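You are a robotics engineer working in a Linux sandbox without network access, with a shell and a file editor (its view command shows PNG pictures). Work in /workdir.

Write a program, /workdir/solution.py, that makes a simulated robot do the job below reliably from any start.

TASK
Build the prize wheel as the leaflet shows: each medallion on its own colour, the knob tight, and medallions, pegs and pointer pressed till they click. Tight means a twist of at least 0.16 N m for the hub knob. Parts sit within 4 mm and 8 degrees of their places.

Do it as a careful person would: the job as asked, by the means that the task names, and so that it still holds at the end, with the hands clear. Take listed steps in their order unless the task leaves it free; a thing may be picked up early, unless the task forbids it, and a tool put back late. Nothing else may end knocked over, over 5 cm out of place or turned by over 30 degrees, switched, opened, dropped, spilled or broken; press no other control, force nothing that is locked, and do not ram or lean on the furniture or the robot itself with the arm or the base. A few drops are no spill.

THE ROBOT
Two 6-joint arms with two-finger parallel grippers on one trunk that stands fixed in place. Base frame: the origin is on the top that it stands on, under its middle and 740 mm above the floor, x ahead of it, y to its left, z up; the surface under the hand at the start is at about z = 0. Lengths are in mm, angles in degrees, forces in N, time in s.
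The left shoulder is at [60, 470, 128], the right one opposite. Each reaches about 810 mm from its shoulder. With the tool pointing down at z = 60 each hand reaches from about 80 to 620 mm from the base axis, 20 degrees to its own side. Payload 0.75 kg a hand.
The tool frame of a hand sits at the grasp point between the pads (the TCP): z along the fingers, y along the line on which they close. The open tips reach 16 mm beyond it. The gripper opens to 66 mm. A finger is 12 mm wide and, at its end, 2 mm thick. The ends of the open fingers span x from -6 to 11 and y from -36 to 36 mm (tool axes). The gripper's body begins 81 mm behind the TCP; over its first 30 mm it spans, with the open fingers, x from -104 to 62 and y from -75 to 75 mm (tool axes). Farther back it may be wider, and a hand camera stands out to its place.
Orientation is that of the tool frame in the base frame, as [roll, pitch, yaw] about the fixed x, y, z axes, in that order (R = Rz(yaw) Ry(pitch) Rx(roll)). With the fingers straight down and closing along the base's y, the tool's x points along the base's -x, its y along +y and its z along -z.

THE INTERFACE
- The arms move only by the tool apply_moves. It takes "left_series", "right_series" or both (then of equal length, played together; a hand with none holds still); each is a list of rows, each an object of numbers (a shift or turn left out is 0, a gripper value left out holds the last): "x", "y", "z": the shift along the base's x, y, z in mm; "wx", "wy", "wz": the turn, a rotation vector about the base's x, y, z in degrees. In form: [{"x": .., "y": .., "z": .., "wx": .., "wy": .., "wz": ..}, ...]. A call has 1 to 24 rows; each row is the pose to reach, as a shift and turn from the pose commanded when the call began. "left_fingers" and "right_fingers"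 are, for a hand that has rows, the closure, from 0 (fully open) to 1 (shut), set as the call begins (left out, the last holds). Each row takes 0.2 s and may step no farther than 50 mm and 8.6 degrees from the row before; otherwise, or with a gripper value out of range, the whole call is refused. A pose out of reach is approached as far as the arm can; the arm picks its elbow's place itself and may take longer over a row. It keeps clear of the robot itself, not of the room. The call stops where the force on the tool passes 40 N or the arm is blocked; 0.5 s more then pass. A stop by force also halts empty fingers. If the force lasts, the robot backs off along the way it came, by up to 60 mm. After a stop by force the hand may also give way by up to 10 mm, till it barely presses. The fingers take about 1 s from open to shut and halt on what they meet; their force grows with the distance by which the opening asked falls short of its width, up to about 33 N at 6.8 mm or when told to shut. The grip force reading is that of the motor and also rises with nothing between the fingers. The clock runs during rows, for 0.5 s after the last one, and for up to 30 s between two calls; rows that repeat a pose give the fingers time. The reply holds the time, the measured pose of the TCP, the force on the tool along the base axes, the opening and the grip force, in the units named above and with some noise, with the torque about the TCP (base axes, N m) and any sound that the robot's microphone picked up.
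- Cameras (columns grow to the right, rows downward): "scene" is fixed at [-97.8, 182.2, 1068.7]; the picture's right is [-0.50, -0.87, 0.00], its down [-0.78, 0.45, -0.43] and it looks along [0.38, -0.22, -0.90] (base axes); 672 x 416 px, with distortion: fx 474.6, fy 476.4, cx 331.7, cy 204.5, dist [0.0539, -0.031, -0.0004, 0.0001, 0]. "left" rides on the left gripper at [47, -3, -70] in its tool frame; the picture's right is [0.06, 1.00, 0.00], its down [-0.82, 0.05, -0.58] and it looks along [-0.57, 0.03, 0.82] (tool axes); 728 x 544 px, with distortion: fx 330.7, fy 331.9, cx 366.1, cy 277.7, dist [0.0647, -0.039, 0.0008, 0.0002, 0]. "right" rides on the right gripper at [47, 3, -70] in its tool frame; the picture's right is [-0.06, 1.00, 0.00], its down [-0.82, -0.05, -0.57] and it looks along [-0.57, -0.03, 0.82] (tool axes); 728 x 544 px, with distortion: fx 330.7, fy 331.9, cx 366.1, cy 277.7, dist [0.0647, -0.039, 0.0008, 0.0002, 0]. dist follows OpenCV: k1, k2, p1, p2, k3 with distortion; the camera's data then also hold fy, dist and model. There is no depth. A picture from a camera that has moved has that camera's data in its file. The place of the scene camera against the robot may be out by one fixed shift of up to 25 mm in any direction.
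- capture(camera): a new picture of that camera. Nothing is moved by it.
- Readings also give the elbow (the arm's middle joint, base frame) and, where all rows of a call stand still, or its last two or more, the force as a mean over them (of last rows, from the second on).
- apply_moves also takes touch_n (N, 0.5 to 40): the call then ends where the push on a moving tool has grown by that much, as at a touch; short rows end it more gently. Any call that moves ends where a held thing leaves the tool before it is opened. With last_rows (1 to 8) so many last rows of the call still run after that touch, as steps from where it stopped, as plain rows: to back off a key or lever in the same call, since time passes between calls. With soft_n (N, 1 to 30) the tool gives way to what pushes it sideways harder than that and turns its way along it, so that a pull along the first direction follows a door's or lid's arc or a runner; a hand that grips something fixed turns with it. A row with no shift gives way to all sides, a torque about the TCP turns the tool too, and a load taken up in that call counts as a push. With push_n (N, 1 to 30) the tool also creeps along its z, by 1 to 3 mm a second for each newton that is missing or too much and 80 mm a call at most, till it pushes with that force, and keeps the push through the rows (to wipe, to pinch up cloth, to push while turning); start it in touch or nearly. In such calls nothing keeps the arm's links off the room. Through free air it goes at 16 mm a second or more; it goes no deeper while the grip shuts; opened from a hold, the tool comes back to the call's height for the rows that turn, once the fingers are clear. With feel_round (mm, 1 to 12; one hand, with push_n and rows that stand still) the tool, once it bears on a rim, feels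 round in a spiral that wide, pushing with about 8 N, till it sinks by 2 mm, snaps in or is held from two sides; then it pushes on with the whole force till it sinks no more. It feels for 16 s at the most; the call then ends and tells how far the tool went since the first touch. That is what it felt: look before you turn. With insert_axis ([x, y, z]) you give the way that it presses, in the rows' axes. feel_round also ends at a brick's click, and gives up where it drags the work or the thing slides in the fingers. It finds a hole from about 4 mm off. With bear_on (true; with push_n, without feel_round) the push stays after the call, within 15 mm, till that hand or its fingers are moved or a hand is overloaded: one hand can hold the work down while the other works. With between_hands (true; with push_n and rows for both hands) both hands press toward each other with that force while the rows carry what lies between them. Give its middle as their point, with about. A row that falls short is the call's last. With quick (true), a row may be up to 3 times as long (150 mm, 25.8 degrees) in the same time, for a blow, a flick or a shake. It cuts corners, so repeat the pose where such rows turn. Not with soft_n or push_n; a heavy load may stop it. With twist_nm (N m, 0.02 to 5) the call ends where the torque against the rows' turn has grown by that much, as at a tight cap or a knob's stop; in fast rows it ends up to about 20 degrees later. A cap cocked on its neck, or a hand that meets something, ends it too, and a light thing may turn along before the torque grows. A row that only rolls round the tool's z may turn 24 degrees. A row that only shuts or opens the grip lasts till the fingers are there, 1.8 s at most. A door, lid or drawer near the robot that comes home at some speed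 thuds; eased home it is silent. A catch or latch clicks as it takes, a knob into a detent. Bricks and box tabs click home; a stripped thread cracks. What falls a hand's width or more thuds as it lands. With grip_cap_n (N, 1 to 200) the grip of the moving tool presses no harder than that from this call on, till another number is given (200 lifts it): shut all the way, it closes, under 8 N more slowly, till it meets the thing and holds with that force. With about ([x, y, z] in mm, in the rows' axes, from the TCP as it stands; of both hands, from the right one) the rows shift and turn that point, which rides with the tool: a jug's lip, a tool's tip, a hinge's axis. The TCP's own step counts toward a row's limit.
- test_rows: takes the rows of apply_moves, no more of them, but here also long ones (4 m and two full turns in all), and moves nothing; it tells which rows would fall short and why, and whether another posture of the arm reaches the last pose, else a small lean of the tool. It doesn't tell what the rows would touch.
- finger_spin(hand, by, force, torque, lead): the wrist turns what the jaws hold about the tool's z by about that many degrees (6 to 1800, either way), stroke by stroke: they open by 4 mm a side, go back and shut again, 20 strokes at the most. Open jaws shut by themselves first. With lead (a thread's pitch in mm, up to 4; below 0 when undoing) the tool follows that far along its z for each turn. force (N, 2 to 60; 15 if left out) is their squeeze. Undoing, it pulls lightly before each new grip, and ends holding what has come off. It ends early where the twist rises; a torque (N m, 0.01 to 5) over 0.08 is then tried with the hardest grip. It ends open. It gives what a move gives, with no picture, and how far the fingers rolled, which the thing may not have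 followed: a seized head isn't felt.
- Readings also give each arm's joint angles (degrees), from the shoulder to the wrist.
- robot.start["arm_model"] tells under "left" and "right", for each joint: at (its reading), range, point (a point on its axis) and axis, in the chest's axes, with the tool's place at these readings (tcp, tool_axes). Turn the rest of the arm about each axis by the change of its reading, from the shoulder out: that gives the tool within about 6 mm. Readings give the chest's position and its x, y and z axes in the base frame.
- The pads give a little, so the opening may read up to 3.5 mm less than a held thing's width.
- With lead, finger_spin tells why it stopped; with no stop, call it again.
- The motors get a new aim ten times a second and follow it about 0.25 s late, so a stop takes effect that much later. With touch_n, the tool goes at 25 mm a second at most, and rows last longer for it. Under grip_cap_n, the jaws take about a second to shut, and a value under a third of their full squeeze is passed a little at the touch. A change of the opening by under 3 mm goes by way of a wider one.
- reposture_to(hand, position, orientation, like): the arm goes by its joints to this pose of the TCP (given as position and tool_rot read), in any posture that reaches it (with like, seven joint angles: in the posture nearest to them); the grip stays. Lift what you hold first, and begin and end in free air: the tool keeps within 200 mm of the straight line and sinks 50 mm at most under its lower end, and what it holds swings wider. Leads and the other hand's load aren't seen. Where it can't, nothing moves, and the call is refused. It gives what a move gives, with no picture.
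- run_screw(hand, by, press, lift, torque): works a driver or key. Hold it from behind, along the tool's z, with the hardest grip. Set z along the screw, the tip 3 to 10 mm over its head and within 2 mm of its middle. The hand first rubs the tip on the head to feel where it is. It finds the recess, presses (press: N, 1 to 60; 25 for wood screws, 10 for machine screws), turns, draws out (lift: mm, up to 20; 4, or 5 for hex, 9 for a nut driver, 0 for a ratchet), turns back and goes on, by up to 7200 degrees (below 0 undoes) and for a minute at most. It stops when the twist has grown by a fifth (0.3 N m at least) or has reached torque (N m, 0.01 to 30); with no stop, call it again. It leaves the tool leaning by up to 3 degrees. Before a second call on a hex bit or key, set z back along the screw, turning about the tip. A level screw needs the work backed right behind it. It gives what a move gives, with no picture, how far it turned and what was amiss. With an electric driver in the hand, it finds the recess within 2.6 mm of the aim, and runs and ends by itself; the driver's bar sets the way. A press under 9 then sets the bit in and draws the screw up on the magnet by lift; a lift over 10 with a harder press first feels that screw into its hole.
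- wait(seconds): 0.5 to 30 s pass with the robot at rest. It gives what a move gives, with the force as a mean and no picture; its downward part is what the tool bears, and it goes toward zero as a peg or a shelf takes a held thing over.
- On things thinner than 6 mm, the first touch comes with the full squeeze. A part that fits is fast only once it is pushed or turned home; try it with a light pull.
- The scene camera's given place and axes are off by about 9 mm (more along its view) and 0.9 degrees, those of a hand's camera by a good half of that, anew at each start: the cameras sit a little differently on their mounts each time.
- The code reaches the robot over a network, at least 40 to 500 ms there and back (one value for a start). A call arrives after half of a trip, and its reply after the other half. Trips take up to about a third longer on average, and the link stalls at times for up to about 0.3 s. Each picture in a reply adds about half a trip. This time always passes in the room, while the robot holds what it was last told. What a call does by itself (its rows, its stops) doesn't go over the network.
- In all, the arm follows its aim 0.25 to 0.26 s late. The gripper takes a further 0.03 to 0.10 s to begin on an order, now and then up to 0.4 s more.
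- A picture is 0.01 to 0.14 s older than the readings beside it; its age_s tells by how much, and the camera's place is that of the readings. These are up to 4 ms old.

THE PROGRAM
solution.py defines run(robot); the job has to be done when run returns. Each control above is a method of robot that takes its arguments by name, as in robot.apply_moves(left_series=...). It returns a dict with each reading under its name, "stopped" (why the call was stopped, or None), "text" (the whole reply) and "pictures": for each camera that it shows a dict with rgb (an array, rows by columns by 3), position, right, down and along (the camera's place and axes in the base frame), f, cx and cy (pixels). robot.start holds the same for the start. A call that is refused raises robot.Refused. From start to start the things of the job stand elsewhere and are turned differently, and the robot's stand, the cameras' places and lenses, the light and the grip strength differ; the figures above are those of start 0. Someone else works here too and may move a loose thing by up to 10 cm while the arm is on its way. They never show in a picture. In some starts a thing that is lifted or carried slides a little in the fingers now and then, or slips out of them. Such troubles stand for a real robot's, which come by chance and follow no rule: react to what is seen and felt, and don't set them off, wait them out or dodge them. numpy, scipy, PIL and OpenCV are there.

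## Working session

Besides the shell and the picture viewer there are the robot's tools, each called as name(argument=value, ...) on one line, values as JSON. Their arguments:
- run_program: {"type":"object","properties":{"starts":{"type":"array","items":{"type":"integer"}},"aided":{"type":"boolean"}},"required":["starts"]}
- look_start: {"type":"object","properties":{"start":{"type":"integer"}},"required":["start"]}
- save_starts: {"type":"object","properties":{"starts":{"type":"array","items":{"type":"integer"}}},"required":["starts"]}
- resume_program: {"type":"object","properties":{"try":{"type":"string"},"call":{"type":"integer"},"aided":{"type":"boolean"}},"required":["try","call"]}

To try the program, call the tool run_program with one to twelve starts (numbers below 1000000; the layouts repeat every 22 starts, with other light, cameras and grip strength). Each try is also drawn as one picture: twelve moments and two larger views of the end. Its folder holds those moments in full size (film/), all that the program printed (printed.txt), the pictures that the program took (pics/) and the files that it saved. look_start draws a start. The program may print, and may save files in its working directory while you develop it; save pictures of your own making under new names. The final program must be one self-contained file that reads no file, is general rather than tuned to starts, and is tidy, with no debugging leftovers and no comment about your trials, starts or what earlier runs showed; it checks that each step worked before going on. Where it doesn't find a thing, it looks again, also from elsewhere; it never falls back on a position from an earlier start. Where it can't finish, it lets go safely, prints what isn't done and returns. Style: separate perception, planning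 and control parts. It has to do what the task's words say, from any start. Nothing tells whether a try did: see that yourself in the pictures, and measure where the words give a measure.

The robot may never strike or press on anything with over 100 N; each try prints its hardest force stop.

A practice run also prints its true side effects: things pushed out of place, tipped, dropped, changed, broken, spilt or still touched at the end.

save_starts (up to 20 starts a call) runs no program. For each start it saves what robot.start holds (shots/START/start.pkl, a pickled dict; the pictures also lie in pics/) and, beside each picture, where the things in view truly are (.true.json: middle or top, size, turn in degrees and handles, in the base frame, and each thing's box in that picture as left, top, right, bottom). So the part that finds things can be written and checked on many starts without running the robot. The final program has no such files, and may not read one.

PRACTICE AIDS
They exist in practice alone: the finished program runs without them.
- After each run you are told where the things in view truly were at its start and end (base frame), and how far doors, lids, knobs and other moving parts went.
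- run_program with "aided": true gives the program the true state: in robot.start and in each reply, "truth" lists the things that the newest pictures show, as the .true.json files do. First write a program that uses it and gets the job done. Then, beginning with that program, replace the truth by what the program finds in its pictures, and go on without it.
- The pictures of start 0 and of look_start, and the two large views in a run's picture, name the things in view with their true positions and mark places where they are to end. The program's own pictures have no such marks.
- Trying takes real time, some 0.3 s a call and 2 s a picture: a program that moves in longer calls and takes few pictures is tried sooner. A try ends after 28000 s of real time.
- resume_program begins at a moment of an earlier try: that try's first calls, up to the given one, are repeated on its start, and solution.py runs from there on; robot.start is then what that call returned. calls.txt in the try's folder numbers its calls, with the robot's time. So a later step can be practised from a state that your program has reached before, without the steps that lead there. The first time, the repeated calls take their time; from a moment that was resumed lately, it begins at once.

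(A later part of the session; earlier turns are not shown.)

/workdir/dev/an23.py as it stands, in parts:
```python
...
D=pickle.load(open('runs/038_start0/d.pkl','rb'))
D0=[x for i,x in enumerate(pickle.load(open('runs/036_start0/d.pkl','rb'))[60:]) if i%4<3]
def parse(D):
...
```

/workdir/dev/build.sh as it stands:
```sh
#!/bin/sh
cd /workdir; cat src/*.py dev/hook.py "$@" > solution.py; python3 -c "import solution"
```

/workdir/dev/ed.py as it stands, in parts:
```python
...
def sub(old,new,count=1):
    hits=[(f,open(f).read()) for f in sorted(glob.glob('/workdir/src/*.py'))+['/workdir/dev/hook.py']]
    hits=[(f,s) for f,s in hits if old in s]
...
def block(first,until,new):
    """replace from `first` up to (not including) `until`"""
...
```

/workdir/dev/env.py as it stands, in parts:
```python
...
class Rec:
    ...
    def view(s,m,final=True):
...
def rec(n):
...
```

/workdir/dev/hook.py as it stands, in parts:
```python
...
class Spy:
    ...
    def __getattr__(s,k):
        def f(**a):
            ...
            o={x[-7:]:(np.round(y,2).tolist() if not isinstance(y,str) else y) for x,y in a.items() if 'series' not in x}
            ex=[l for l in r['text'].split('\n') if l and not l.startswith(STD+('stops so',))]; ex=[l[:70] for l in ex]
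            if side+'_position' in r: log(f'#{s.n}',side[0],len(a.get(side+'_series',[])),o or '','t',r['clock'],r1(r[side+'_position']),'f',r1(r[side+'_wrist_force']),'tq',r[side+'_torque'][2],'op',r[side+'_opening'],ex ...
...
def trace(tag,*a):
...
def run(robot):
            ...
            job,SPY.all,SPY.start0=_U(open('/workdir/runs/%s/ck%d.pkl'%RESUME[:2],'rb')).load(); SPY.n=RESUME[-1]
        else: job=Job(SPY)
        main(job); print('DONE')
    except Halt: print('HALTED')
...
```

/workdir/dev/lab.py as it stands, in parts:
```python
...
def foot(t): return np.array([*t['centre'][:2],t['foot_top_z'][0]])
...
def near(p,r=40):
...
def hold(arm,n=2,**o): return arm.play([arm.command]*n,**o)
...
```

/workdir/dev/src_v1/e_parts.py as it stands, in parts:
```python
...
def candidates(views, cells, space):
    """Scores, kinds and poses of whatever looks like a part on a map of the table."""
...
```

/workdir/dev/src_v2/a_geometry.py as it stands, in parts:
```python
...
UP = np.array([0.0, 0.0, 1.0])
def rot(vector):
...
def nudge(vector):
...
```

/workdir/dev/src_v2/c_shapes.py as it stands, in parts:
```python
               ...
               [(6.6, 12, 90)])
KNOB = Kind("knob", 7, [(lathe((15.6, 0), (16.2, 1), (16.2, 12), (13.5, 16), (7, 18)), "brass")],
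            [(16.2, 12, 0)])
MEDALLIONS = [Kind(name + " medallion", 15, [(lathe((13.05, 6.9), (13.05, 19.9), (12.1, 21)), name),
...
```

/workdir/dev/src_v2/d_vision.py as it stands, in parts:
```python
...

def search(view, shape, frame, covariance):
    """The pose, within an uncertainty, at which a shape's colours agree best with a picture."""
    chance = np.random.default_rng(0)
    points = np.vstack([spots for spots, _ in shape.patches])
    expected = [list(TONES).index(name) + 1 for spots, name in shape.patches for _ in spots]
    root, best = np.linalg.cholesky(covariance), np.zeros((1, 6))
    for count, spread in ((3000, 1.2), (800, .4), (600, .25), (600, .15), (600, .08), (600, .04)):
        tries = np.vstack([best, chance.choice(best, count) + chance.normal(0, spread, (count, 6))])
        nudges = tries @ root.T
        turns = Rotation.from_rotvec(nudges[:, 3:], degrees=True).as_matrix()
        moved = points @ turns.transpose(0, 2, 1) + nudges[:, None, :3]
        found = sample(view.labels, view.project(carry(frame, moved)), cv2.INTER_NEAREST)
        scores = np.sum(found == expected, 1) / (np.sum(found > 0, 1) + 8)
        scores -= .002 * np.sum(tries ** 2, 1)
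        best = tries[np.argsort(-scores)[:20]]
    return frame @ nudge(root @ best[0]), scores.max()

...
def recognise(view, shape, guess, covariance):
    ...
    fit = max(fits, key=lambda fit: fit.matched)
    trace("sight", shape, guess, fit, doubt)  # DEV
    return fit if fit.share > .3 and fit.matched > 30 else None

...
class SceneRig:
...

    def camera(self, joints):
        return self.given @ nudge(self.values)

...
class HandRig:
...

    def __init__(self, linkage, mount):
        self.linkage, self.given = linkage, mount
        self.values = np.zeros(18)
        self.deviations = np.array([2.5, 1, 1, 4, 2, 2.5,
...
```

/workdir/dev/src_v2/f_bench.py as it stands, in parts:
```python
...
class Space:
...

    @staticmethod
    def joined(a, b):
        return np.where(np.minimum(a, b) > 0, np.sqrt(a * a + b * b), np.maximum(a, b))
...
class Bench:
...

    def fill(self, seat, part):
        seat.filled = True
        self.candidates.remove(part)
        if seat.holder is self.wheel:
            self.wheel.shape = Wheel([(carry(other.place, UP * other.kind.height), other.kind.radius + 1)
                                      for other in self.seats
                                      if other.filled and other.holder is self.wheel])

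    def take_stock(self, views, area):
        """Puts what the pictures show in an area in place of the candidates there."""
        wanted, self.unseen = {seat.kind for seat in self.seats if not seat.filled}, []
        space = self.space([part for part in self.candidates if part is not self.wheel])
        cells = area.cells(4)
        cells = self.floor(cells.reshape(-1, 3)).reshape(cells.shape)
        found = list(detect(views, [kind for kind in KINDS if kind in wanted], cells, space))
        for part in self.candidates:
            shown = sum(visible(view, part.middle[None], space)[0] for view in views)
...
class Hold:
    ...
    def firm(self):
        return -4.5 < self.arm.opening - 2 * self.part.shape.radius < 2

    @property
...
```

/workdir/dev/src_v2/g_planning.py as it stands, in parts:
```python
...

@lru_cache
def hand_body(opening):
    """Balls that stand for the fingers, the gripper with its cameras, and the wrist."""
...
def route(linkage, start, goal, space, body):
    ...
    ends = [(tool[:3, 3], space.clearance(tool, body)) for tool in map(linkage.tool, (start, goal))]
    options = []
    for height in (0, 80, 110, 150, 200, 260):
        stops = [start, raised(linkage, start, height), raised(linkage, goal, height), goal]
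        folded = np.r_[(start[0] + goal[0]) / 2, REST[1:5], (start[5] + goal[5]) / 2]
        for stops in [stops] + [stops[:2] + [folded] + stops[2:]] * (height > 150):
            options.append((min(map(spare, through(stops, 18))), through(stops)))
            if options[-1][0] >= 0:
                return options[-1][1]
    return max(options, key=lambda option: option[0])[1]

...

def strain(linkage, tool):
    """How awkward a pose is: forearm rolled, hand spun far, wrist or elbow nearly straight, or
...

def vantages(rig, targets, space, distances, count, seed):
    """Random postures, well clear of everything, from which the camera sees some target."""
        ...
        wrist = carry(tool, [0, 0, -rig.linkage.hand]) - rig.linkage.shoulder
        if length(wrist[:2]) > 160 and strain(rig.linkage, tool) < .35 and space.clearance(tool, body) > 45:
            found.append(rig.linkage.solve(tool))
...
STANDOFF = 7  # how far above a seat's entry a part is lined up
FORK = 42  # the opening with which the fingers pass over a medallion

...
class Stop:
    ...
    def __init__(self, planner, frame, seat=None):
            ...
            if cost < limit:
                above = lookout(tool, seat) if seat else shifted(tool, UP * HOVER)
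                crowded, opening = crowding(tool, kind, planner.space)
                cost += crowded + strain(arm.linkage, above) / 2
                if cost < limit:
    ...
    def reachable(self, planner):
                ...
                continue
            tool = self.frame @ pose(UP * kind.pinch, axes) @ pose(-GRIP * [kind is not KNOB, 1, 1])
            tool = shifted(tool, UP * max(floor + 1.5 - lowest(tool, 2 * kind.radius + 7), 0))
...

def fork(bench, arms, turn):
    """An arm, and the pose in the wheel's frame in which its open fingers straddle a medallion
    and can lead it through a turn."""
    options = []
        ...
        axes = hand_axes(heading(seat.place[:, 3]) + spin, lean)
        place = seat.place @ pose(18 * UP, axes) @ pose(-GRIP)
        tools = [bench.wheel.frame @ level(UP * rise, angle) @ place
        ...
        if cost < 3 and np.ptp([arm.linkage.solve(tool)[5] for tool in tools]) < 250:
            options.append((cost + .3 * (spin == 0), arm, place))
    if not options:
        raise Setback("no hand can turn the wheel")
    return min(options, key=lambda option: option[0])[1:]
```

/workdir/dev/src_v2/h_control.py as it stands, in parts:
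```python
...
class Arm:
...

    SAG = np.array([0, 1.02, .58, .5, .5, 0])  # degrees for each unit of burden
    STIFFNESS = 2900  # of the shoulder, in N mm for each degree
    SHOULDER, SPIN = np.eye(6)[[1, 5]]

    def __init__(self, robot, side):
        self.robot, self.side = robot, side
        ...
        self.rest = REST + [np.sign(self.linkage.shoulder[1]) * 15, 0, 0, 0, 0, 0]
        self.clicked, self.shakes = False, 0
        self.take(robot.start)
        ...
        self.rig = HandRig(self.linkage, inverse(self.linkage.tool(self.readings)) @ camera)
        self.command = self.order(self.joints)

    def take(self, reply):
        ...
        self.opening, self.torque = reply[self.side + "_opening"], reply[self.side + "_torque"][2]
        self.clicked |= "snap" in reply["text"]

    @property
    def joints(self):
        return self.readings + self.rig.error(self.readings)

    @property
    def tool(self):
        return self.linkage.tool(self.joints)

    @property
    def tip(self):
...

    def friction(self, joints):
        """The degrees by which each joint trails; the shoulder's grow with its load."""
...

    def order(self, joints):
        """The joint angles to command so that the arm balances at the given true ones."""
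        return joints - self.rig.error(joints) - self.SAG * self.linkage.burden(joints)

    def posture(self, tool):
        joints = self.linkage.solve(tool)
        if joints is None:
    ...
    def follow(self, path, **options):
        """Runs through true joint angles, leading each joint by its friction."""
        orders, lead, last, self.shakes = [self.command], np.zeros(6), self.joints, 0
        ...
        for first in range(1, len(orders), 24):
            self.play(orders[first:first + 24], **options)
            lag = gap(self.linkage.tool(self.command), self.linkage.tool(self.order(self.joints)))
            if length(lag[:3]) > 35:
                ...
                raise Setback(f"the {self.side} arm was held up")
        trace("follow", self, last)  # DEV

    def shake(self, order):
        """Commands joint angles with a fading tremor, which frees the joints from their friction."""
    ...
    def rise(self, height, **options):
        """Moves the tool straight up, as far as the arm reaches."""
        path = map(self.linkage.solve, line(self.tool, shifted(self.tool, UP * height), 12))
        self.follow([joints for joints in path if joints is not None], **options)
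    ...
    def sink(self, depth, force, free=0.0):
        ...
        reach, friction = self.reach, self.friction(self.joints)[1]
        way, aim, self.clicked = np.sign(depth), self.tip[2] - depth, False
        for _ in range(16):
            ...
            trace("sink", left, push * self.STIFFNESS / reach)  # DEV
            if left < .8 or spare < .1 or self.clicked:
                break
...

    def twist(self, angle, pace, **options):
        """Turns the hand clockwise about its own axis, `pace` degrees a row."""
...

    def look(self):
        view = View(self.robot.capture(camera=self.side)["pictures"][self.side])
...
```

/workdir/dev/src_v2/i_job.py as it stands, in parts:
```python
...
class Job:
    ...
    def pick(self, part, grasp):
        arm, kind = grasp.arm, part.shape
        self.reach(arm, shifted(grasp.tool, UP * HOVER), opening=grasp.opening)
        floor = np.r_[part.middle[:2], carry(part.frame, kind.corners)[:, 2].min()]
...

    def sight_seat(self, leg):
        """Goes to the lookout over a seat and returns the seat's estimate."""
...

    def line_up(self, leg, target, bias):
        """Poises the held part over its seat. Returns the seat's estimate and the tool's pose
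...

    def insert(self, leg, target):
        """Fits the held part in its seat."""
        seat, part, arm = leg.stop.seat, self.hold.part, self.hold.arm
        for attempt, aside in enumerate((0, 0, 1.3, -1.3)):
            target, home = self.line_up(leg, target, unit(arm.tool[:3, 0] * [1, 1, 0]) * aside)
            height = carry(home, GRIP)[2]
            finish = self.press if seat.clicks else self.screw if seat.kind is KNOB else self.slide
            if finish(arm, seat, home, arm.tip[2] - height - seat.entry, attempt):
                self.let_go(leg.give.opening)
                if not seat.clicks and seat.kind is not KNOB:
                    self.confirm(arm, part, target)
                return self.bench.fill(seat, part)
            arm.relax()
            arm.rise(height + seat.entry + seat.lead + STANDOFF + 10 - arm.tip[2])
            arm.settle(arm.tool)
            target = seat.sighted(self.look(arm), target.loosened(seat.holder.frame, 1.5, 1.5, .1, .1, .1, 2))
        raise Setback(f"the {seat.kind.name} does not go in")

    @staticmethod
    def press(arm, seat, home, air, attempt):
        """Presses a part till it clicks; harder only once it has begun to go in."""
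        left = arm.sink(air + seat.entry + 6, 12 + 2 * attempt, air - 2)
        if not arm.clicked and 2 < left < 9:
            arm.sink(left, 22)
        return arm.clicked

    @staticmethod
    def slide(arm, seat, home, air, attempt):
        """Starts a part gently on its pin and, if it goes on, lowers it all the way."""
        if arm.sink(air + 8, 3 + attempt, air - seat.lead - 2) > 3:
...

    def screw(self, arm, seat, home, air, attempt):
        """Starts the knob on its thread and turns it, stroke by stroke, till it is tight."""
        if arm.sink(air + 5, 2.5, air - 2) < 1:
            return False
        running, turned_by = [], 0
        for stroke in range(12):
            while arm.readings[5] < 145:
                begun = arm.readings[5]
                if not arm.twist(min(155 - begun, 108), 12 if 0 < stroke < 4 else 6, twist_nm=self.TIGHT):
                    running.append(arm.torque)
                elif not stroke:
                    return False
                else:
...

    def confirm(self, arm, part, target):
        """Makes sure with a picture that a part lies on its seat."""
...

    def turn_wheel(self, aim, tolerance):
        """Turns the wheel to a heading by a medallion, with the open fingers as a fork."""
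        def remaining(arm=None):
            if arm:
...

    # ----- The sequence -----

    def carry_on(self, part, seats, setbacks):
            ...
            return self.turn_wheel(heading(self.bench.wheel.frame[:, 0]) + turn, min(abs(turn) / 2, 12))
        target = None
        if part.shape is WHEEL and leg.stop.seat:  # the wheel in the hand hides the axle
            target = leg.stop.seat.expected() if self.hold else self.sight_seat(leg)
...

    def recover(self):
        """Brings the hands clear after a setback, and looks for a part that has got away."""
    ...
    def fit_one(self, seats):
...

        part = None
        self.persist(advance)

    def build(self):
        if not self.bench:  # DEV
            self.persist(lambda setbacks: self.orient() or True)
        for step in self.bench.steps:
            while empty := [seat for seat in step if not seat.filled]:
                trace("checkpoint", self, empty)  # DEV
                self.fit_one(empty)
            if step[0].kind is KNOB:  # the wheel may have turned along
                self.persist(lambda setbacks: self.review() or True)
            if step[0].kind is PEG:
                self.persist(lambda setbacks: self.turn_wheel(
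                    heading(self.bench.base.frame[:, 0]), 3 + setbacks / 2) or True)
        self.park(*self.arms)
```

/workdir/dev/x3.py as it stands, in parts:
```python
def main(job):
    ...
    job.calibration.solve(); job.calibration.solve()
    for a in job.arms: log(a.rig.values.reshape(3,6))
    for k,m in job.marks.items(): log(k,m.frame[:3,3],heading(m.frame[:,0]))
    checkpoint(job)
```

View /workdir/out/a.png

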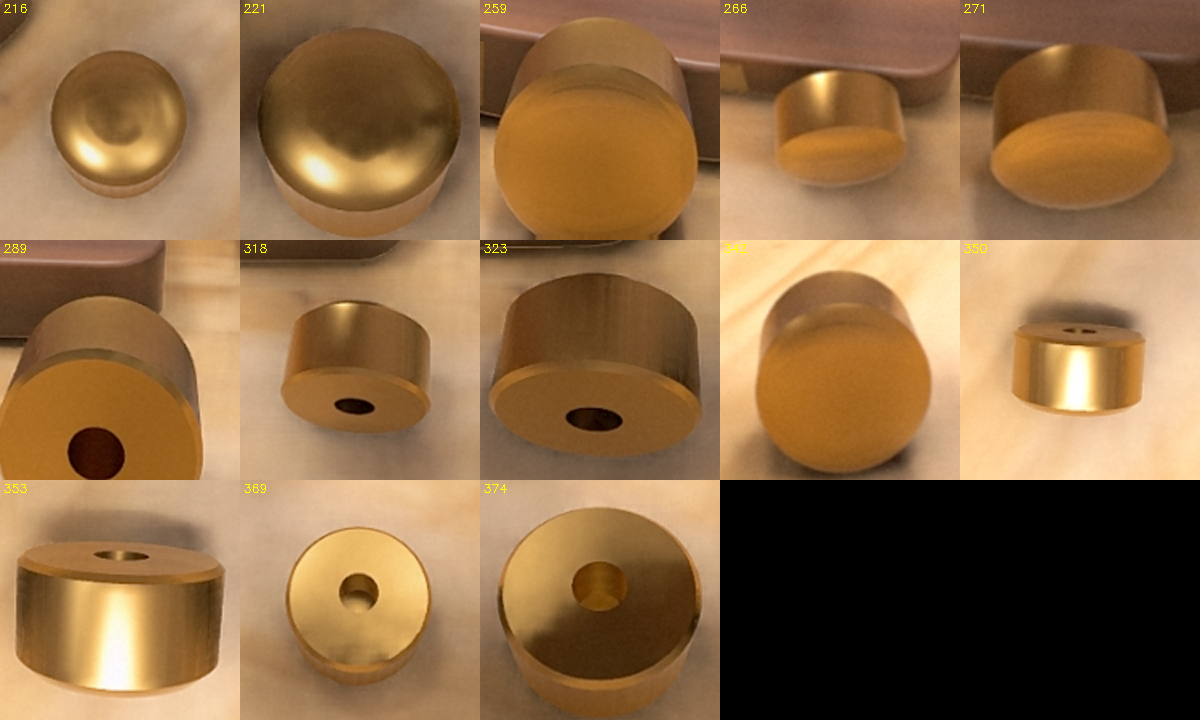

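```bash
cd /workdir && cat > dev/an25.py <<'E'
exec(open('dev/env.py').read())
R=rec('035_start6'); S=[]
FL=pose(UP*18,rot([180,0,0]))
for n,tag,k,f,sh in R.D['fits']:
    if k=='knob' and tag in('examined','closer') and 210<n<400 and n!=289: S.append((n,R.view(n),f))
def ev(K):
    out=[]
    for n,v,f in S:
        out.append([Estimate(g,np.eye(6)/100).loosened(pose(carry(g,UP*9)),1.5,1.5,1.2,5,5,7).refined(v,K,4).share for g in (f,f@FL)])
    return np.array(out)
print([n for n,v,f in S])
for prof in ([(16.2,12),(13.5,16),(7,18)],[(16.2,14),(14,16.3),(7,18)],[(16.2,14.5),(12,17),(5,18)],[(16.2,15),(12,17),(5,18)],[(16.2,15),(14,17),(7,18)],[(16.2,16),(12,17.5),(5,18)],[(16.2,14),(12,17),(5,18)],[(16.2,13),(12,17),(5,18)]):
    K=Kind('knob',7,[(lathe((15.3,0),(16.2,1),*prof),'brass')],[(*prof[0],0),(4.3,0,-90),(15.6,.3,-90)])
    o=ev(K); print(prof,'%.3f'%o.max(1).mean(),o[:,0]-o[:,1])
for r in (3.8,4,4.3,4.6):
    K=Kind('knob',7,[(lathe((15.3,0),(16.2,1),(16.2,14),(12,17),(5,18)),'brass')],[(16.2,14,0),(r,0,-90)])
    o=ev(K); print(r,'%.3f'%o.max(1).mean(),o[:,0]-o[:,1])
E
python3 dev/an25.py
```

```text
[216, 221, 259, 266, 271, 318, 323, 342, 350, 353, 369, 374]
[(16.2, 12), (13.5, 16), (7, 18)] 0.641 [ 0.1   0.09  0.06  0.02  0.06  0.04  0.22  0.06 -0.04 -0.05  0.02 -0.03]
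[(16.2, 14), (14, 16.3), (7, 18)] 0.729 [ 0.08  0.1  -0.07  0.07  0.1   0.07  0.38 -0.05 -0.09 -0.01  0.02 -0.03]
[(16.2, 14.5), (12, 17), (5, 18)] 0.741 [ 0.07  0.11 -0.08  0.09  0.07  0.08  0.16 -0.06 -0.08 -0.05  0.01 -0.02]
[(16.2, 15), (12, 17), (5, 18)] 0.738 [ 0.07  0.1  -0.08  0.04  0.02  0.05  0.25 -0.06 -0.05 -0.05  0.01 -0.02]
[(16.2, 15), (14, 17), (7, 18)] 0.738 [ 0.07  0.1  -0.08  0.04  0.17  0.05  0.37 -0.06 -0.04 -0.02  0.01 -0.02]
[(16.2, 16), (12, 17.5), (5, 18)] 0.723 [ 0.03  0.1  -0.09  0.    0.1   0.3   0.3  -0.06  0.19 -0.03 -0.01 -0.01]
[(16.2, 14), (12, 17), (5, 18)] 0.727 [ 0.08  0.1  -0.06  0.13  0.09  0.15  0.27 -0.05 -0.1  -0.01  0.02 -0.03]
[(16.2, 13), (12, 17), (5, 18)] 0.673 [ 0.07  0.12  0.08  0.08  0.11  0.15  0.29 -0.01 -0.    0.02  0.03 -0.05]
3.8 0.731 [ 0.15  0.1  -0.08  0.14  0.08  0.16  0.29 -0.06 -0.1  -0.07  0.05  0.01]
4 0.731 [ 0.16  0.1  -0.09  0.13  0.07  0.16  0.29 -0.07 -0.1  -0.07  0.05 -0.01]
4.3 0.729 [ 0.16  0.11 -0.1   0.12  0.07  0.16  0.29 -0.07 -0.1  -0.07  0.03  0.01]
4.6 0.726 [ 0.17  0.12 -0.11  0.11  0.06  0.15  0.28 -0.08 -0.1  -0.07  0.06  0.02]
```

```bash
cd /workdir && cat > dev/an26.py <<'E'
exec(open('dev/an23.py').read())
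rows=[(22,)+r for r in parse(D[25:])]+[(66,)+r for r in list(parse(D[:25]))+list(parse(D0)) if r[1][2,3]<125]
op=np.array([r[0] for r in rows]); hit=np.array([r[1] for r in rows])==1; Ts=np.array([r[2] for r in rows]); Q=np.array([r[3] for r in rows])
def room(T,o):
    G=np.array([(x,y*s,z,r) for x,y,z,r in ((3,o/2,5,16),(0,o/2+3,-49,36),(0,45,-114,48),(50,0,-80,25),(-80,0,-105,35)) for s in (1,-1)])
    c=carry(T,G[:,:3]); a=length(c[:,:2]); d=np.minimum(np.hypot(a-50,c[:,2]-57)-64,np.hypot(a,c[:,2]-125)-50)-G[:,3]; return d.min(),d.argmin()//2
r,k=np.array([room(T,o) for T,o in zip(Ts,op)]).T
for i in range(5): print(i,(hit&(k==i)).sum(),np.percentile(r[hit&(k==i)],[0,5,25,50,75,95,100]) if (hit&(k==i)).any() else '')
E
python3 dev/an26.py
```

```text
0 342 [-25.96 -16.97  -8.14  -3.88  -0.84   2.25  35.78]
1 225 [-15.84 -12.    -7.02  -3.    -0.03   3.91   7.06]
2 63 [-21.69 -12.1   -7.34  -3.17   0.95   5.88   8.83]
3 70 [-31.78 -24.69 -16.74 -11.6   -8.18  -3.6    4.61]
4 68 [-29.79 -26.45 -17.63 -10.42  -6.12   2.05   7.24]
```

```bash
cd /workdir && cat > /tmp/e1.py <<'E'
exec(open('/workdir/dev/ed.py').read())
# ---- shapes
sub('''KNOB = Kind("knob", 7, [(lathe((15.6, 0), (16.2, 1), (16.2, 12), (13.5, 16), (7, 18)), "brass")],
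            [(16.2, 12, 0)])''','''KNOB = Kind("knob", 8, [(lathe((15.3, 0), (16.2, 1), (16.2, 14.5), (12, 17), (5, 18)), "brass")],
            [(16.2, 14.5, 0)])''')
# ---- vision: wheel colours
sub('''def search(view, shape, frame, covariance):
    """The pose, within an uncertainty, at which a shape's colours agree best with a picture."""
    chance = np.random.default_rng(0)
    points = np.vstack([spots for spots, _ in shape.patches])
    expected = [list(TONES).index(name) + 1 for spots, name in shape.patches for _ in spots]
    root, best = np.linalg.cholesky(covariance), np.zeros((1, 6))
    for count, spread in ((3000, 1.2), (800, .4), (600, .25), (600, .15), (600, .08), (600, .04)):
        tries = np.vstack([best, chance.choice(best, count) + chance.normal(0, spread, (count, 6))])
        nudges = tries @ root.T
        turns = Rotation.from_rotvec(nudges[:, 3:], degrees=True).as_matrix()
        moved = points @ turns.transpose(0, 2, 1) + nudges[:, None, :3]
        found = sample(view.labels, view.project(carry(frame, moved)), cv2.INTER_NEAREST)
        scores = np.sum(found == expected, 1) / (np.sum(found > 0, 1) + 8)
        scores -= .002 * np.sum(tries ** 2, 1)
''','''def agreement(view, shape, frame, nudges):
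    """After each nudge of a shape, the share of its colour patches that a picture bears out."""
    points = np.vstack([spots for spots, _ in shape.patches])
    expected = [list(TONES).index(name) + 1 for spots, name in shape.patches for _ in spots]
    turns = Rotation.from_rotvec(nudges[:, 3:], degrees=True).as_matrix()
    moved = points @ turns.transpose(0, 2, 1) + nudges[:, None, :3]
    found = sample(view.labels, view.project(carry(frame, moved)), cv2.INTER_NEAREST)
    return np.sum(found == expected, 1) / (np.sum(found > 0, 1) + 8)


def search(view, shape, frame, covariance):
    """The pose, within an uncertainty, at which a shape's colours agree best with a picture."""
    chance = np.random.default_rng(0)
    root, best = np.linalg.cholesky(covariance), np.zeros((1, 6))
    for count, spread in ((3000, 1.2), (800, .4), (600, .25), (600, .15), (600, .08), (600, .04)):
        tries = np.vstack([best, chance.choice(best, count) + chance.normal(0, spread, (count, 6))])
        scores = agreement(view, shape, frame, tries @ root.T) - .002 * np.sum(tries ** 2, 1)
''')
sub('''    trace("sight", shape, guess, fit, doubt)  # DEV
''','''    if isinstance(shape, Wheel):  # its edges repeat with every sector; its colours don't
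        turns = np.outer(range(6), [0, 0, 0, 0, 0, 60])
        best = np.argmax(agreement(view, shape, fit.frame, turns) + .15 * np.eye(6)[0])
        if best:
            fit = align(view, shape, fit.frame @ nudge(turns[best]), covariance, (4, 3))
    trace("sight", shape, guess, fit, doubt)  # DEV
''')
sub('''    def __init__(self, linkage, mount):
        self.linkage, self.given = linkage, mount
''','''    SAG = np.array([0, 1.02, .58, .5, .5, 0])  # degrees for each unit of burden

    def __init__(self, linkage, mount):
        self.linkage, self.given = linkage, mount
''')
sub('''    def camera(self, joints):
        """The camera's pose at these readings''','''    def order(self, joints):
        """The joint angles to command so that the arm balances at the given true ones."""
        return joints - self.error(joints) - self.SAG * self.linkage.burden(joints)

    def camera(self, joints):
        """The camera's pose at these readings''')
sub('''    SAG = np.array([0, 1.02, .58, .5, .5, 0])  # degrees for each unit of burden
    STIFFNESS''','''    STIFFNESS''')
sub('''    def order(self, joints):
        """The joint angles to command so that the arm balances at the given true ones."""
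        return joints - self.rig.error(joints) - self.SAG * self.linkage.burden(joints)

''','')
s=open('/workdir/src/h_control.py').read()
s=s.replace('self.order(self.joints)','self.balance').replace('self.order(','self.rig.order(')
open('/workdir/src/h_control.py','w').write(s)
sub('''    @property
    def tool(self):
        return self.linkage.tool(self.joints)
''','''    @property
    def balance(self):
        """The command under which the arm would stay as it is and push on nothing."""
        return self.rig.order(self.joints)

    @property
    def tool(self):
        return self.linkage.tool(self.joints)
''')
# ---- hold
sub("2 * self.part.shape.radius < 2\n","2 * self.part.shape.radius < .6\n")
# ---- planning
block('def strain(linkage, tool):','def vantages','''def leeway(linkage, tool):
    """How far a commanded pose is from those that the robot refuses as too near its own foot."""
    balls = np.array([(x, y * side, z, radius) for side in (1, -1) for x, y, z, radius in (
        (3, 20, 5, 16), (0, 23, -49, 36), (0, 45, -114, 48), (50, 0, -80, 18), (-80, 0, -105, 30))])
    centres = carry(tool, balls[:, :3]) - linkage.shoulder
    aside, up = length(centres[:, :2]), centres[:, 2]
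    return np.min(np.minimum(np.hypot(aside - 50, up + 71) - 64, np.hypot(aside, up) - 50) - balls[:, 3])


def strain(rig, tool):
    """How awkward a pose is: forearm rolled, hand spun far, wrist or elbow nearly straight, or
    the hand close to the arm's foot."""
    linkage = rig.linkage
    joints = linkage.solve(tool, 6)
    if joints is None or joints[4] < 12:
        return np.inf
    cost = ((joints[3] / 120) ** 2 + (joints[5] / 350) ** 2 + shortfall(joints[4], 30, 20)
            + shortfall(joints[2], 45, 30))
    if length((tool[:3, 3] - linkage.shoulder)[:2]) < 260:
        cost += shortfall(leeway(linkage, linkage.tool(rig.order(joints))), 10, 5)
    return cost


def lifted(linkage, tool, height):
    """A pose so much higher, and drawn away from the arm's foot if that is near."""
    outward = (tool[:3, 3] - linkage.shoulder) * [1, 1, 0]
    return shifted(tool, UP * height + unit(outward) * np.clip(165 - length(outward), 0, abs(height) / 2))


''')
sub("strain(rig.linkage, tool) < .35","strain(rig, tool) < .35")
sub("else shifted(tool, UP * HOVER)","else lifted(arm.linkage, tool, HOVER)")
sub("strain(arm.linkage,","strain(arm.rig,",3)
sub('''    options = []
    for spare in (22, 13, 7):
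        opening = round(min(2 * kind.radius + spare, WIDE_OPEN))
        room = space.clearance(tool, hand_body(opening), 4)
        options.append((shortfall(spare, 22, 25) + shortfall(room, 6, 4), opening))
        if room > 5.9:
            break
    return min(options)
''','''    options, room = [], space.clearance(tool, hand_body(round(2 * kind.radius)), 4)
    for spare in (7, 13, 22):
        opening = round(min(2 * kind.radius + spare, WIDE_OPEN))
        room = min(room, space.clearance(tool, hand_body(opening)[:FINGER_BALLS], 4))
        options.append((shortfall(spare, 22, 25) + shortfall(room, 6, 4), opening))
    return min(options)
''')
sub('''@lru_cache
def hand_body''','''FINGER_BALLS = 144  # the first rows of `hand_body`


@lru_cache
def hand_body''')
sub("pose(-GRIP * [kind is not KNOB, 1, 1])","pose(-GRIP)")
sub('''def fork(bench, arms, turn):''','''def easiest(options, purpose):
    """The rest of the option that begins with the least cost."""
    cost, *rest = min(options, key=lambda option: option[0], default=[np.inf])
    if cost == np.inf:
        raise Setback(f"no hand can {purpose}")
    return rest


def wrench(arms, seat):
    """An arm, and the pose in which it holds the fitted knob with a whole stroke before it."""
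    options = []
    for arm in arms:
        yaw = heading(seat.frame[:3, 3] - arm.linkage.shoulder) + STROKE / 2
        tool = pose(carry(seat.frame, UP * (KNOB.pinch + 1)), hand_axes(yaw)) @ pose(-GRIP)
        options.append((strain(arm.rig, shifted(tool, 25 * UP)), arm, tool))
    return easiest(options, "turn the knob")


def thumb(space, arms, seat):
    """An arm, and the pose in which its shut fingers rest on the middle of a fitted part."""
    options, top = [], carry(seat.frame, UP * seat.kind.height)
    for arm, lean in itertools.product(arms, range(0, 50, 10)):
        axes = hand_axes(heading(top - arm.linkage.shoulder), lean)
        tool = pose(top, axes) @ pose([-PAD - min(lean, 4), 0, -TIP])
        room = space.clearance(shifted(tool, 6 * UP), hand_body(0))
        cost = strain(arm.rig, shifted(tool, UP * HOVER)) + (lean / 45) ** 2 + shortfall(room, 5, 2)
        options.append((cost, arm, tool))
    return easiest(options, f"press on the {seat.kind.name}")


def fork(bench, arms, turn):''')
sub('''    if not options:
        raise Setback("no hand can turn the wheel")
    return min(options, key=lambda option: option[0])[1:]
''','''    return easiest(options, "turn the wheel")
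''')
sub('''FORK = 42  #''','''STROKE = 300  # degrees that the hand turns the knob at a time
FORK = 42  #''')
# ---- arm
sub("self.clicked, self.shakes = False, 0","self.clicks = self.shakes = 0")
sub('''        self.clicked |= "snap" in reply["text"]
''','''        for line in reply["text"].splitlines():
            if line.startswith("heard"):  # a part snaps home, and pops as it comes loose again
                self.clicks += line.count("snap") - line.count("pop")
''')
sub('''            self.play(orders[first:first + 24], **options)
''','''            if self.play(orders[first:first + 24], **options):
                return False
''')
sub('''        trace("follow", self, last)  # DEV
''','''        trace("follow", self, last)  # DEV
        return True
''')
sub("leading each joint by its friction.","each led by its friction. Tells if it got to the end.")
sub("line(self.tool, shifted(self.tool, UP * height), 12))","line(self.tool, lifted(self.linkage, self.tool, height), 12))")
sub("way, aim, self.clicked = np.sign(depth), self.tip[2] - depth, False","way, aim, clicks = np.sign(depth), self.tip[2] - depth, self.clicks")
sub("spare < .1 or self.clicked:","spare < .1 or self.clicks > clicks:")
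block('    def twist(self, angle','    def look(self):','''    def spin(self, angle):
        """Turns the hand clockwise about its own axis."""
        turns = np.linspace(0, angle, int(abs(angle) / 20) + 2)[1:, None]
        self.play(list(self.command + turns * self.SPIN))

    def wind(self, axis, angle, pace, thread, **options):
        """Turns the hand clockwise about an upright axis, `pace` degrees a row, sinking as on a
        thread. Tells if it got to the end."""
        tool, turns = self.tool, np.linspace(0, angle, int(angle / pace) + 2)[1:]
        return self.follow([self.posture(shifted(turned(tool, -UP * turn, axis), -UP * thread * turn / 360))
                            for turn in turns], **options)

''')
# ---- job
sub("self.reach(arm, shifted(grasp.tool, UP * HOVER), opening=grasp.opening)","self.reach(arm, lifted(arm.linkage, grasp.tool, HOVER), opening=grasp.opening)")
block('    def sight_seat(self, leg):','    def line_up','''    def sight_seat(self, arm, seat, tolerance=15):
        """Looks at a seat, notes where its holder lies, and returns the seat's estimate."""
        expected = seat.expected()
        target = seat.sighted(self.look(arm), expected)
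        if not target.share:
            self.review()
            raise Setback(f"the seat of the {seat.kind.name} is not to be seen")
        self.bench.move(seat.holder, target.frame @ inverse(seat.place))
        if length(gap(target.frame, expected.frame)[:3]) > tolerance:
            raise Setback(f"the seat of the {seat.kind.name} has moved")
        return target

''')
block('    def insert(self, leg, target):','    @staticmethod\n    def slide','''    def insert(self, leg, target):
        """Puts the held part in its seat."""
        seat, part, arm = leg.stop.seat, self.hold.part, self.hold.arm
        finish = self.press if seat.clicks else self.screw if seat.kind is KNOB else self.slide
        for attempt, aside in enumerate((0, 0, 1.3, -1.3)):
            target, home = self.line_up(leg, target, unit(arm.tool[:3, 0] * [1, 1, 0]) * aside)
            height = carry(home, GRIP)[2]
            if finish(arm, seat, home, arm.tip[2] - height - seat.entry, attempt):
                self.let_go(leg.give.opening)
                if finish == self.slide:
                    self.confirm(arm, part, target)
                return self.bench.fill(seat, part)
            arm.relax()
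            arm.rise(height + seat.entry + seat.lead + STANDOFF + 10 - arm.tip[2])
            arm.settle(arm.tool)
            target = seat.sighted(self.look(arm), target.loosened(seat.holder.frame, 1.5, 1.5, .1, .1, .1, 2))
        raise Setback(f"the {seat.kind.name} does not go in")

    def press(self, arm, seat, home, air, attempt):
        """Presses a part into its seat. Tells if it clicked, or at least stands upright in there."""
        clicks = arm.clicks
        left = arm.sink(air + seat.entry + 6, 9 + attempt, air - 2)
        if arm.clicks > clicks or left > 6 + seat.entry / 3:
            return arm.clicks > clicks
        arm.relax()
        self.look(arm)
        return (arm.tool @ self.hold.frame)[2, 2] > .99

''')
block('    def screw(self, arm','    def confirm','''    def screw(self, arm, seat, home, air, attempt):
        """Starts the knob on its thread. Tells if it then holds against a light pull."""
        return (arm.sink(air + 5, 2.5, air - 2) > 1
                and self.stroke(arm, carry(arm.tool, self.hold.frame[:3, 3]), STROKE, 6.5)
                and arm.sink(-9, 2.5) > 3)

    def stroke(self, arm, axis, angle, pace):
        """Turns the knob clockwise. Tells if it ran freely all the way."""
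        angle = min(angle, STROKE / 2 + 10 - arm.joints[5])
        return arm.wind(axis, angle, pace, self.THREAD, twist_nm=self.TIGHT)

''')
sub('''    def turn_wheel(self, aim, tolerance):''','''    # ----- Work on the fitted parts -----

    def tighten(self, seat):
        """Turns the knob, stroke by stroke, till it withstands a fresh grip too."""
        def grasp():
            return shifted(tool, (knob.frame[:3, 3] - carry(tool, GRIP)) * [1, 1, 0])

        arm, tool = wrench(self.arms, seat)
        opening, free = 2 * KNOB.radius + 22, True
        self.reach(arm, shifted(tool, 25 * UP), opening=opening)
        knob = self.sight_seat(arm, seat).at(pose(3 * UP)).loosened(seat.frame, 0, 0, 3, 0, 0, 0)
        arm.glide(shifted(grasp(), 3 * UP), 9)
        for _ in range(14):
            for _ in range(3):
                arm.settle(grasp(), 1)
                knob = knob.loosened(knob.frame, 2, 2, 1, .3, .3, .1).refined(self.look(arm), KNOB)
                trace("knob", knob.share, knob.frame[:3, 3], arm.tip)  # DEV
                if knob.share < .3:
                    return self.undo(seat)
                if length(gap(grasp(), arm.tool)[:2]) < 1.5:
                    break
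            arm.grip()
            if not free and not self.stroke(arm, knob.frame[:3, 3], 30, 1.5):
                trace("tight")  # DEV
                arm.release(opening)
                arm.rise(HOVER)
                return True
            free = self.stroke(arm, knob.frame[:3, 3], STROKE, 6.5)
            knob = replace(knob, frame=shifted(knob.frame, (arm.tip - knob.frame[:3, 3]) * [1, 1, 0]))
            arm.release(opening)
            arm.spin(arm.posture(grasp())[5] - arm.joints[5])
        raise Setback("the knob does not get tight")

    @property
    def unclicked(self):
        """How many of the fitted parts, by the sounds so far, have still to click home."""
        return (sum(seat.filled and seat.clicks for seat in self.bench.seats)
                - sum(arm.clicks for arm in self.arms))

    def push_home(self, seat, force):
        """Presses on a fitted part with the shut fingers."""
        arm, tool = thumb(self.bench.space(), self.arms, seat)
        before = seat.frame
        self.reach(arm, shifted(tool, UP * HOVER), opening=FORK)
        tool = shifted(tool, gap(self.sight_seat(arm, seat).frame, before)[:3])
        arm.glide(arm.over(tool, STANDOFF + 6), 9, opening=0)
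        arm.settle(arm.over(tool, STANDOFF + 3), 1)
        air = arm.tip[2] - carry(tool, GRIP)[2]
        arm.sink(air + 7, force, air - 3)
        arm.relax()
        arm.rise(HOVER)

    def secure(self, seat):
        """Presses the part in a seat, and then its neighbours, till no click is missing."""
        fitted = sorted((other for other in self.bench.seats if other.filled and other.clicks),
                        key=lambda other: length(gap(other.frame, seat.frame)[:3]))
        for other, force in [(seat, 10)] + [(other, 15) for other in fitted[:3]]:
            if self.unclicked > 0:
                self.push_home(other, force)
        return self.unclicked <= 0 or self.undo(seat)

    def undo(self, seat):
        """Counts a part that cannot be made fast as loose again, to be fitted anew."""
        print(f"the {seat.kind.name} has to be fitted anew")
        self.recover()
        self.bench.empty(seat)
        return True

    def turn_wheel(self, aim, tolerance):''')
block('        def remaining(arm=None):','    # ----- The sequence','''        def remaining():
            return wrap(aim - heading(wheel.frame[:, 0]))

        wheel, turn = self.bench.wheel, wrap(aim - heading(self.bench.wheel.frame[:, 0]))
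        if abs(turn) > tolerance:
            free = [arm for arm in self.arms if not self.hold or arm is not self.hold.arm]
            arm, seat, place = fork(self.bench, free, turn)
            self.reach(arm, shifted(wheel.frame @ place, UP * HOVER), opening=FORK)
            self.sight_seat(arm, seat)
            turn += wrap(remaining() - turn)
            arm.glide(shifted(wheel.frame @ place, 2 * UP), 9)
            arm.settle(wheel.frame @ place, 2)
            angles = np.linspace(0, turn + 2.5 * np.sign(turn), int(abs(turn) / 6) + 4)
            path = [arm.posture(wheel.frame @ level((0, 0, 0), angle) @ place) for angle in angles]
            wheel.frame = wheel.frame @ level((0, 0, 0), turn)
            arm.follow(path, opening=31)
            arm.release(FORK)
            arm.rise(HOVER)
            self.sight_seat(arm, seat)
            self.secure(seat)
        return abs(remaining()) <= tolerance

''')
sub("options.append((cost + .3 * (spin == 0), arm, place))","options.append((cost + .3 * (spin == 0), arm, seat, place))")
sub('''"""An arm, and the pose in the wheel's frame in which its open fingers straddle a medallion
    and can lead it through a turn."""''','''"""An arm, a medallion's seat, and the pose in the wheel's frame in which the open fingers
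    straddle that medallion and can lead it through a turn."""''')
block('        target = None\n        if part.shape is WHEEL','    def recover','''        arm, seat, target = leg.give.arm, leg.stop.seat, None
        if seat and part.shape is WHEEL:  # once in the hand, the wheel hides the axle
            target = seat.expected()
            if not self.hold:
                self.reach(arm, lookout(leg.give.tool, seat))
                target = self.sight_seat(arm, seat)
        if not self.hold:
            self.pick(part, leg.take)
        if seat:
            self.reach(arm, lookout(leg.give.tool, seat))
            if target:
                self.look(arm)
            self.insert(leg, target or self.sight_seat(arm, seat))
        else:
            self.set_down(leg)

''')
block('        part = None\n        self.persist(advance)','',  '''        part = None
        self.persist(advance)
        seat = next(seat for seat in seats if seat.filled)
        if seat.kind is KNOB:
            self.persist(lambda setbacks: self.tighten(seat))
        elif seat.clicks:
            self.persist(lambda setbacks: self.secure(seat))

    def build(self):
        if not self.bench:  # DEV
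            self.persist(lambda setbacks: self.orient() or True)
        for step in self.bench.steps:
            while empty := [seat for seat in step if not seat.filled]:
                trace("checkpoint", self, empty)  # DEV
                self.fit_one(empty)
            if step[0].kind is KNOB:  # the wheel may have turned along
                self.persist(lambda setbacks: self.review() or True)
            if step[0].kind is PEG:
                self.persist(lambda setbacks: self.turn_wheel(heading(self.bench.base.frame[:, 0]), 3))
        self.park(*self.arms)
''')
sub("ex=[l[:70] for l in ex]","ex=[l[:170] for l in ex]") if "l[:70]" in open('/workdir/dev/hook.py').read() else 0
sub("        else: job=Job(SPY)\n","""            for a in job.arms:
                if not hasattr(a,'clicks'): a.clicks=(a.side=='left')*sum(s.filled and s.clicks for s in job.bench.seats)
        else: job=Job(SPY)
""")
block("    def fill(self, seat, part):","    def take_stock",'''    def fill(self, seat, part):
        seat.filled = True
        self.candidates.remove(part)
        self.reshape_wheel()

    def empty(self, seat):
        seat.filled = False
        self.candidates.append(Thing(seat.kind, seat.frame))
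        self.reshape_wheel()

    def reshape_wheel(self):
        fitted = [(carry(seat.place, UP * seat.kind.height), seat.kind.radius + 1)
                  for seat in self.seats if seat.filled and seat.holder is self.wheel]
        self.wheel.shape = Wheel(fitted) if fitted else WHEEL

''')
E
python3 /tmp/e1.py; grep -n "CHECKPOINT" runs/035_start1/log.txt runs/035_start2/log.txt runs/035_start0/log.txt| head -20; grep -n "knob twisted" runs/035*/printed.txt; grep -n "l\[:" dev/hook.py | cut -c1-50
```

```text
runs/035_start1/log.txt:323:CHECKPOINT 134 bearing real 266 cpu 45
runs/035_start1/log.txt:408:CHECKPOINT 165 wheel real 334 cpu 48
runs/035_start1/log.txt:474:CHECKPOINT 196 knob real 395 cpu 52
runs/035_start1/log.txt:645:CHECKPOINT 300 red medallion real 667 cpu 58
runs/035_start1/log.txt:697:CHECKPOINT 324 red medallion real 716 cpu 60
runs/035_start1/log.txt:754:CHECKPOINT 351 red medallion real 770 cpu 63
runs/035_start1/log.txt:1469:CHECKPOINT 685 end real 1639 cpu 93
runs/035_start2/log.txt:308:CHECKPOINT 131 bearing real 275 cpu 41
runs/035_start2/log.txt:395:CHECKPOINT 161 wheel real 343 cpu 44
runs/035_start2/log.txt:469:CHECKPOINT 195 knob real 424 cpu 49
runs/035_start2/log.txt:793:CHECKPOINT 371 red medallion real 960 cpu 113
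runs/035_start2/log.txt:911:CHECKPOINT 426 red medallion real 1092 cpu 122
runs/035_start2/log.txt:962:CHECKPOINT 450 red medallion real 1143 cpu 125
runs/035_start2/log.txt:1021:CHECKPOINT 477 red medallion real 1207 cpu 127
runs/035_start2/log.txt:1072:CHECKPOINT 501 yellow medallion real 1265 cpu 130
runs/035_start2/log.txt:1121:CHECKPOINT 524 white medallion real 1322 cpu 132
runs/035_start2/log.txt:1180:CHECKPOINT 551 peg real 1399 cpu 135
runs/035_start2/log.txt:1235:CHECKPOINT 576 peg real 1485 cpu 138
runs/035_start2/log.txt:1290:CHECKPOINT 601 peg real 1565 cpu 142
runs/035_start2/log.txt:1345:CHECKPOINT 626 peg real 1659 cpu 145
runs/035_start1/printed.txt:1:knob twisted with 0.41 N m
runs/035_start2/printed.txt:11:knob twisted with 0.28 N m
runs/035_start21/printed.txt:1:knob twisted with 0.30 N m
22:            ex=[l for l in r['text'].split('\n'
```

```bash
cd /workdir && cat > /tmp/e2.py <<'E'
exec(open('/workdir/dev/ed.py').read())
block('''                knob = knob.loosened(knob.frame, 2, 2, 1''','''            if not free and''','''                seen = knob.loosened(knob.frame, 2, 2, 1, .3, .3, .1).refined(self.look(arm), KNOB)
                trace("knob", seen.share, seen.frame[:3, 3], arm.tip)  # DEV
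                knob = seen if seen.share > .3 else knob
                if length(gap(grasp(), arm.tool)[:2]) < 1.5:
                    break
            arm.grip()
            if not arm.holds(KNOB):
                arm.release(opening)
                if seen.share < .3:
                    return self.undo(seat)
                raise Setback("the knob slid out of the fingers")
''')
sub('''    @property
    def firm(self):
        return -4.5 < self.arm.opening - 2 * self.part.shape.radius < .6
''','''    @property
    def firm(self):
        return self.arm.holds(self.part.shape)
''')
sub('''    def friction(self, joints):''','''    def holds(self, kind):
        return -4.5 < self.opening - 2 * kind.radius < .6

    def friction(self, joints):''')
E
python3 /tmp/e2.py; cat > dev/x8.py <<'E'
RESUME=('035_start1',196); MAXSB=5
UNTIL=lambda j: sum(s.filled for s in j.bench.seats)>=7
E
dev/build.sh dev/x8.py
```

```text
(no output)
```

resume_program(try="035_start1", call=196, aided=true)

```text
start 1: the program ran to its end; ended at 959 s after 253 calls; force stops 0; side effects: none; picture: runs/039_start1/film.png
truly, at the start (base frame, mm): wheel base middle [308.0, 90.0, 45.0], turned -90.0 degrees; nylon bearing middle [103.0, -151.0, 6.0], turned -12.0 degrees; prize wheel middle [309.0, 386.0, 20.0], turned -88.0 degrees; long spacer middle [324.0, -435.0, 29.0], turned -50.0 degrees; red medallion middle [380.0, -335.0, 15.0], turned 51.0 degrees; yellow medallion middle [245.0, -124.0, 15.0], turned -147.0 degrees; green medallion middle [474.0, -148.0, 11.0], turned -18.0 degrees; blue medallion middle [330.0, -295.0, 15.0], turned 13.0 degrees; white medallion middle [464.0, 2.0, 11.0], turned 39.0 degrees; hub knob middle [467.0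, -315.0, 9.0], turned -123.0 degrees; black medallion middle [457.0, -256.0, 11.0], turned -13.0 degrees; brass peg middle [240.0, -222.0, 19.0], turned 144.0 degrees; brass peg middle [454.0, -41.0, 15.0], turned 8.0 degrees; brass peg middle [135.0, -32.0, 15.0], turned 103.0 degrees; brass peg middle [255.0, -319.0, 10.0], turned 104.0 degrees; brass peg middle [215.0, -307.0, 10.0], turned -123.0 degrees
truly, at the end (base frame, mm): wheel base middle [308.0, 90.0, 45.0], turned -90.0 degrees; prize wheel middle [308.0, 110.0, 50.0], turned 130.0 degrees; long spacer middle [324.0, -435.0, 29.0], turned -50.0 degrees; red medallion middle [380.0, -335.0, 15.0], turned 51.0 degrees; yellow medallion middle [254.0, 101.0, 53.0], turned 118.0 degrees; green medallion middle [289.0, 59.0, 53.0], turned 21.0 degrees; blue medallion middle [343.0, 68.0, 53.0], turned 32.0 degrees; white medallion middle [362.0, 120.0, 53.0], turned -56.0 degrees; hub knob middle [308.0, 110.0, 76.0], turned -41.0 degrees; black medallion middle [457.0, -256.0, 11.0], turned -13.0 degrees; brass peg middle [240.0, -222.0, 19.0], turned 144.0 degrees; brass peg middle [454.0, -41.0, 15.0], turned 8.0 degrees; brass peg middle [135.0, -32.0, 15.0], turned 103.0 degrees; brass peg middle [255.0, -319.0, 10.0], turned 104.0 degrees; brass peg middle [215.0, -307.0, 10.0], turned -123.0 degrees; brass peg middle [173.0, -115.0, 6.0], turned -95.0 degrees
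HALTED
calls 449 real 775 robot 522 cpu 23 mem 160
```

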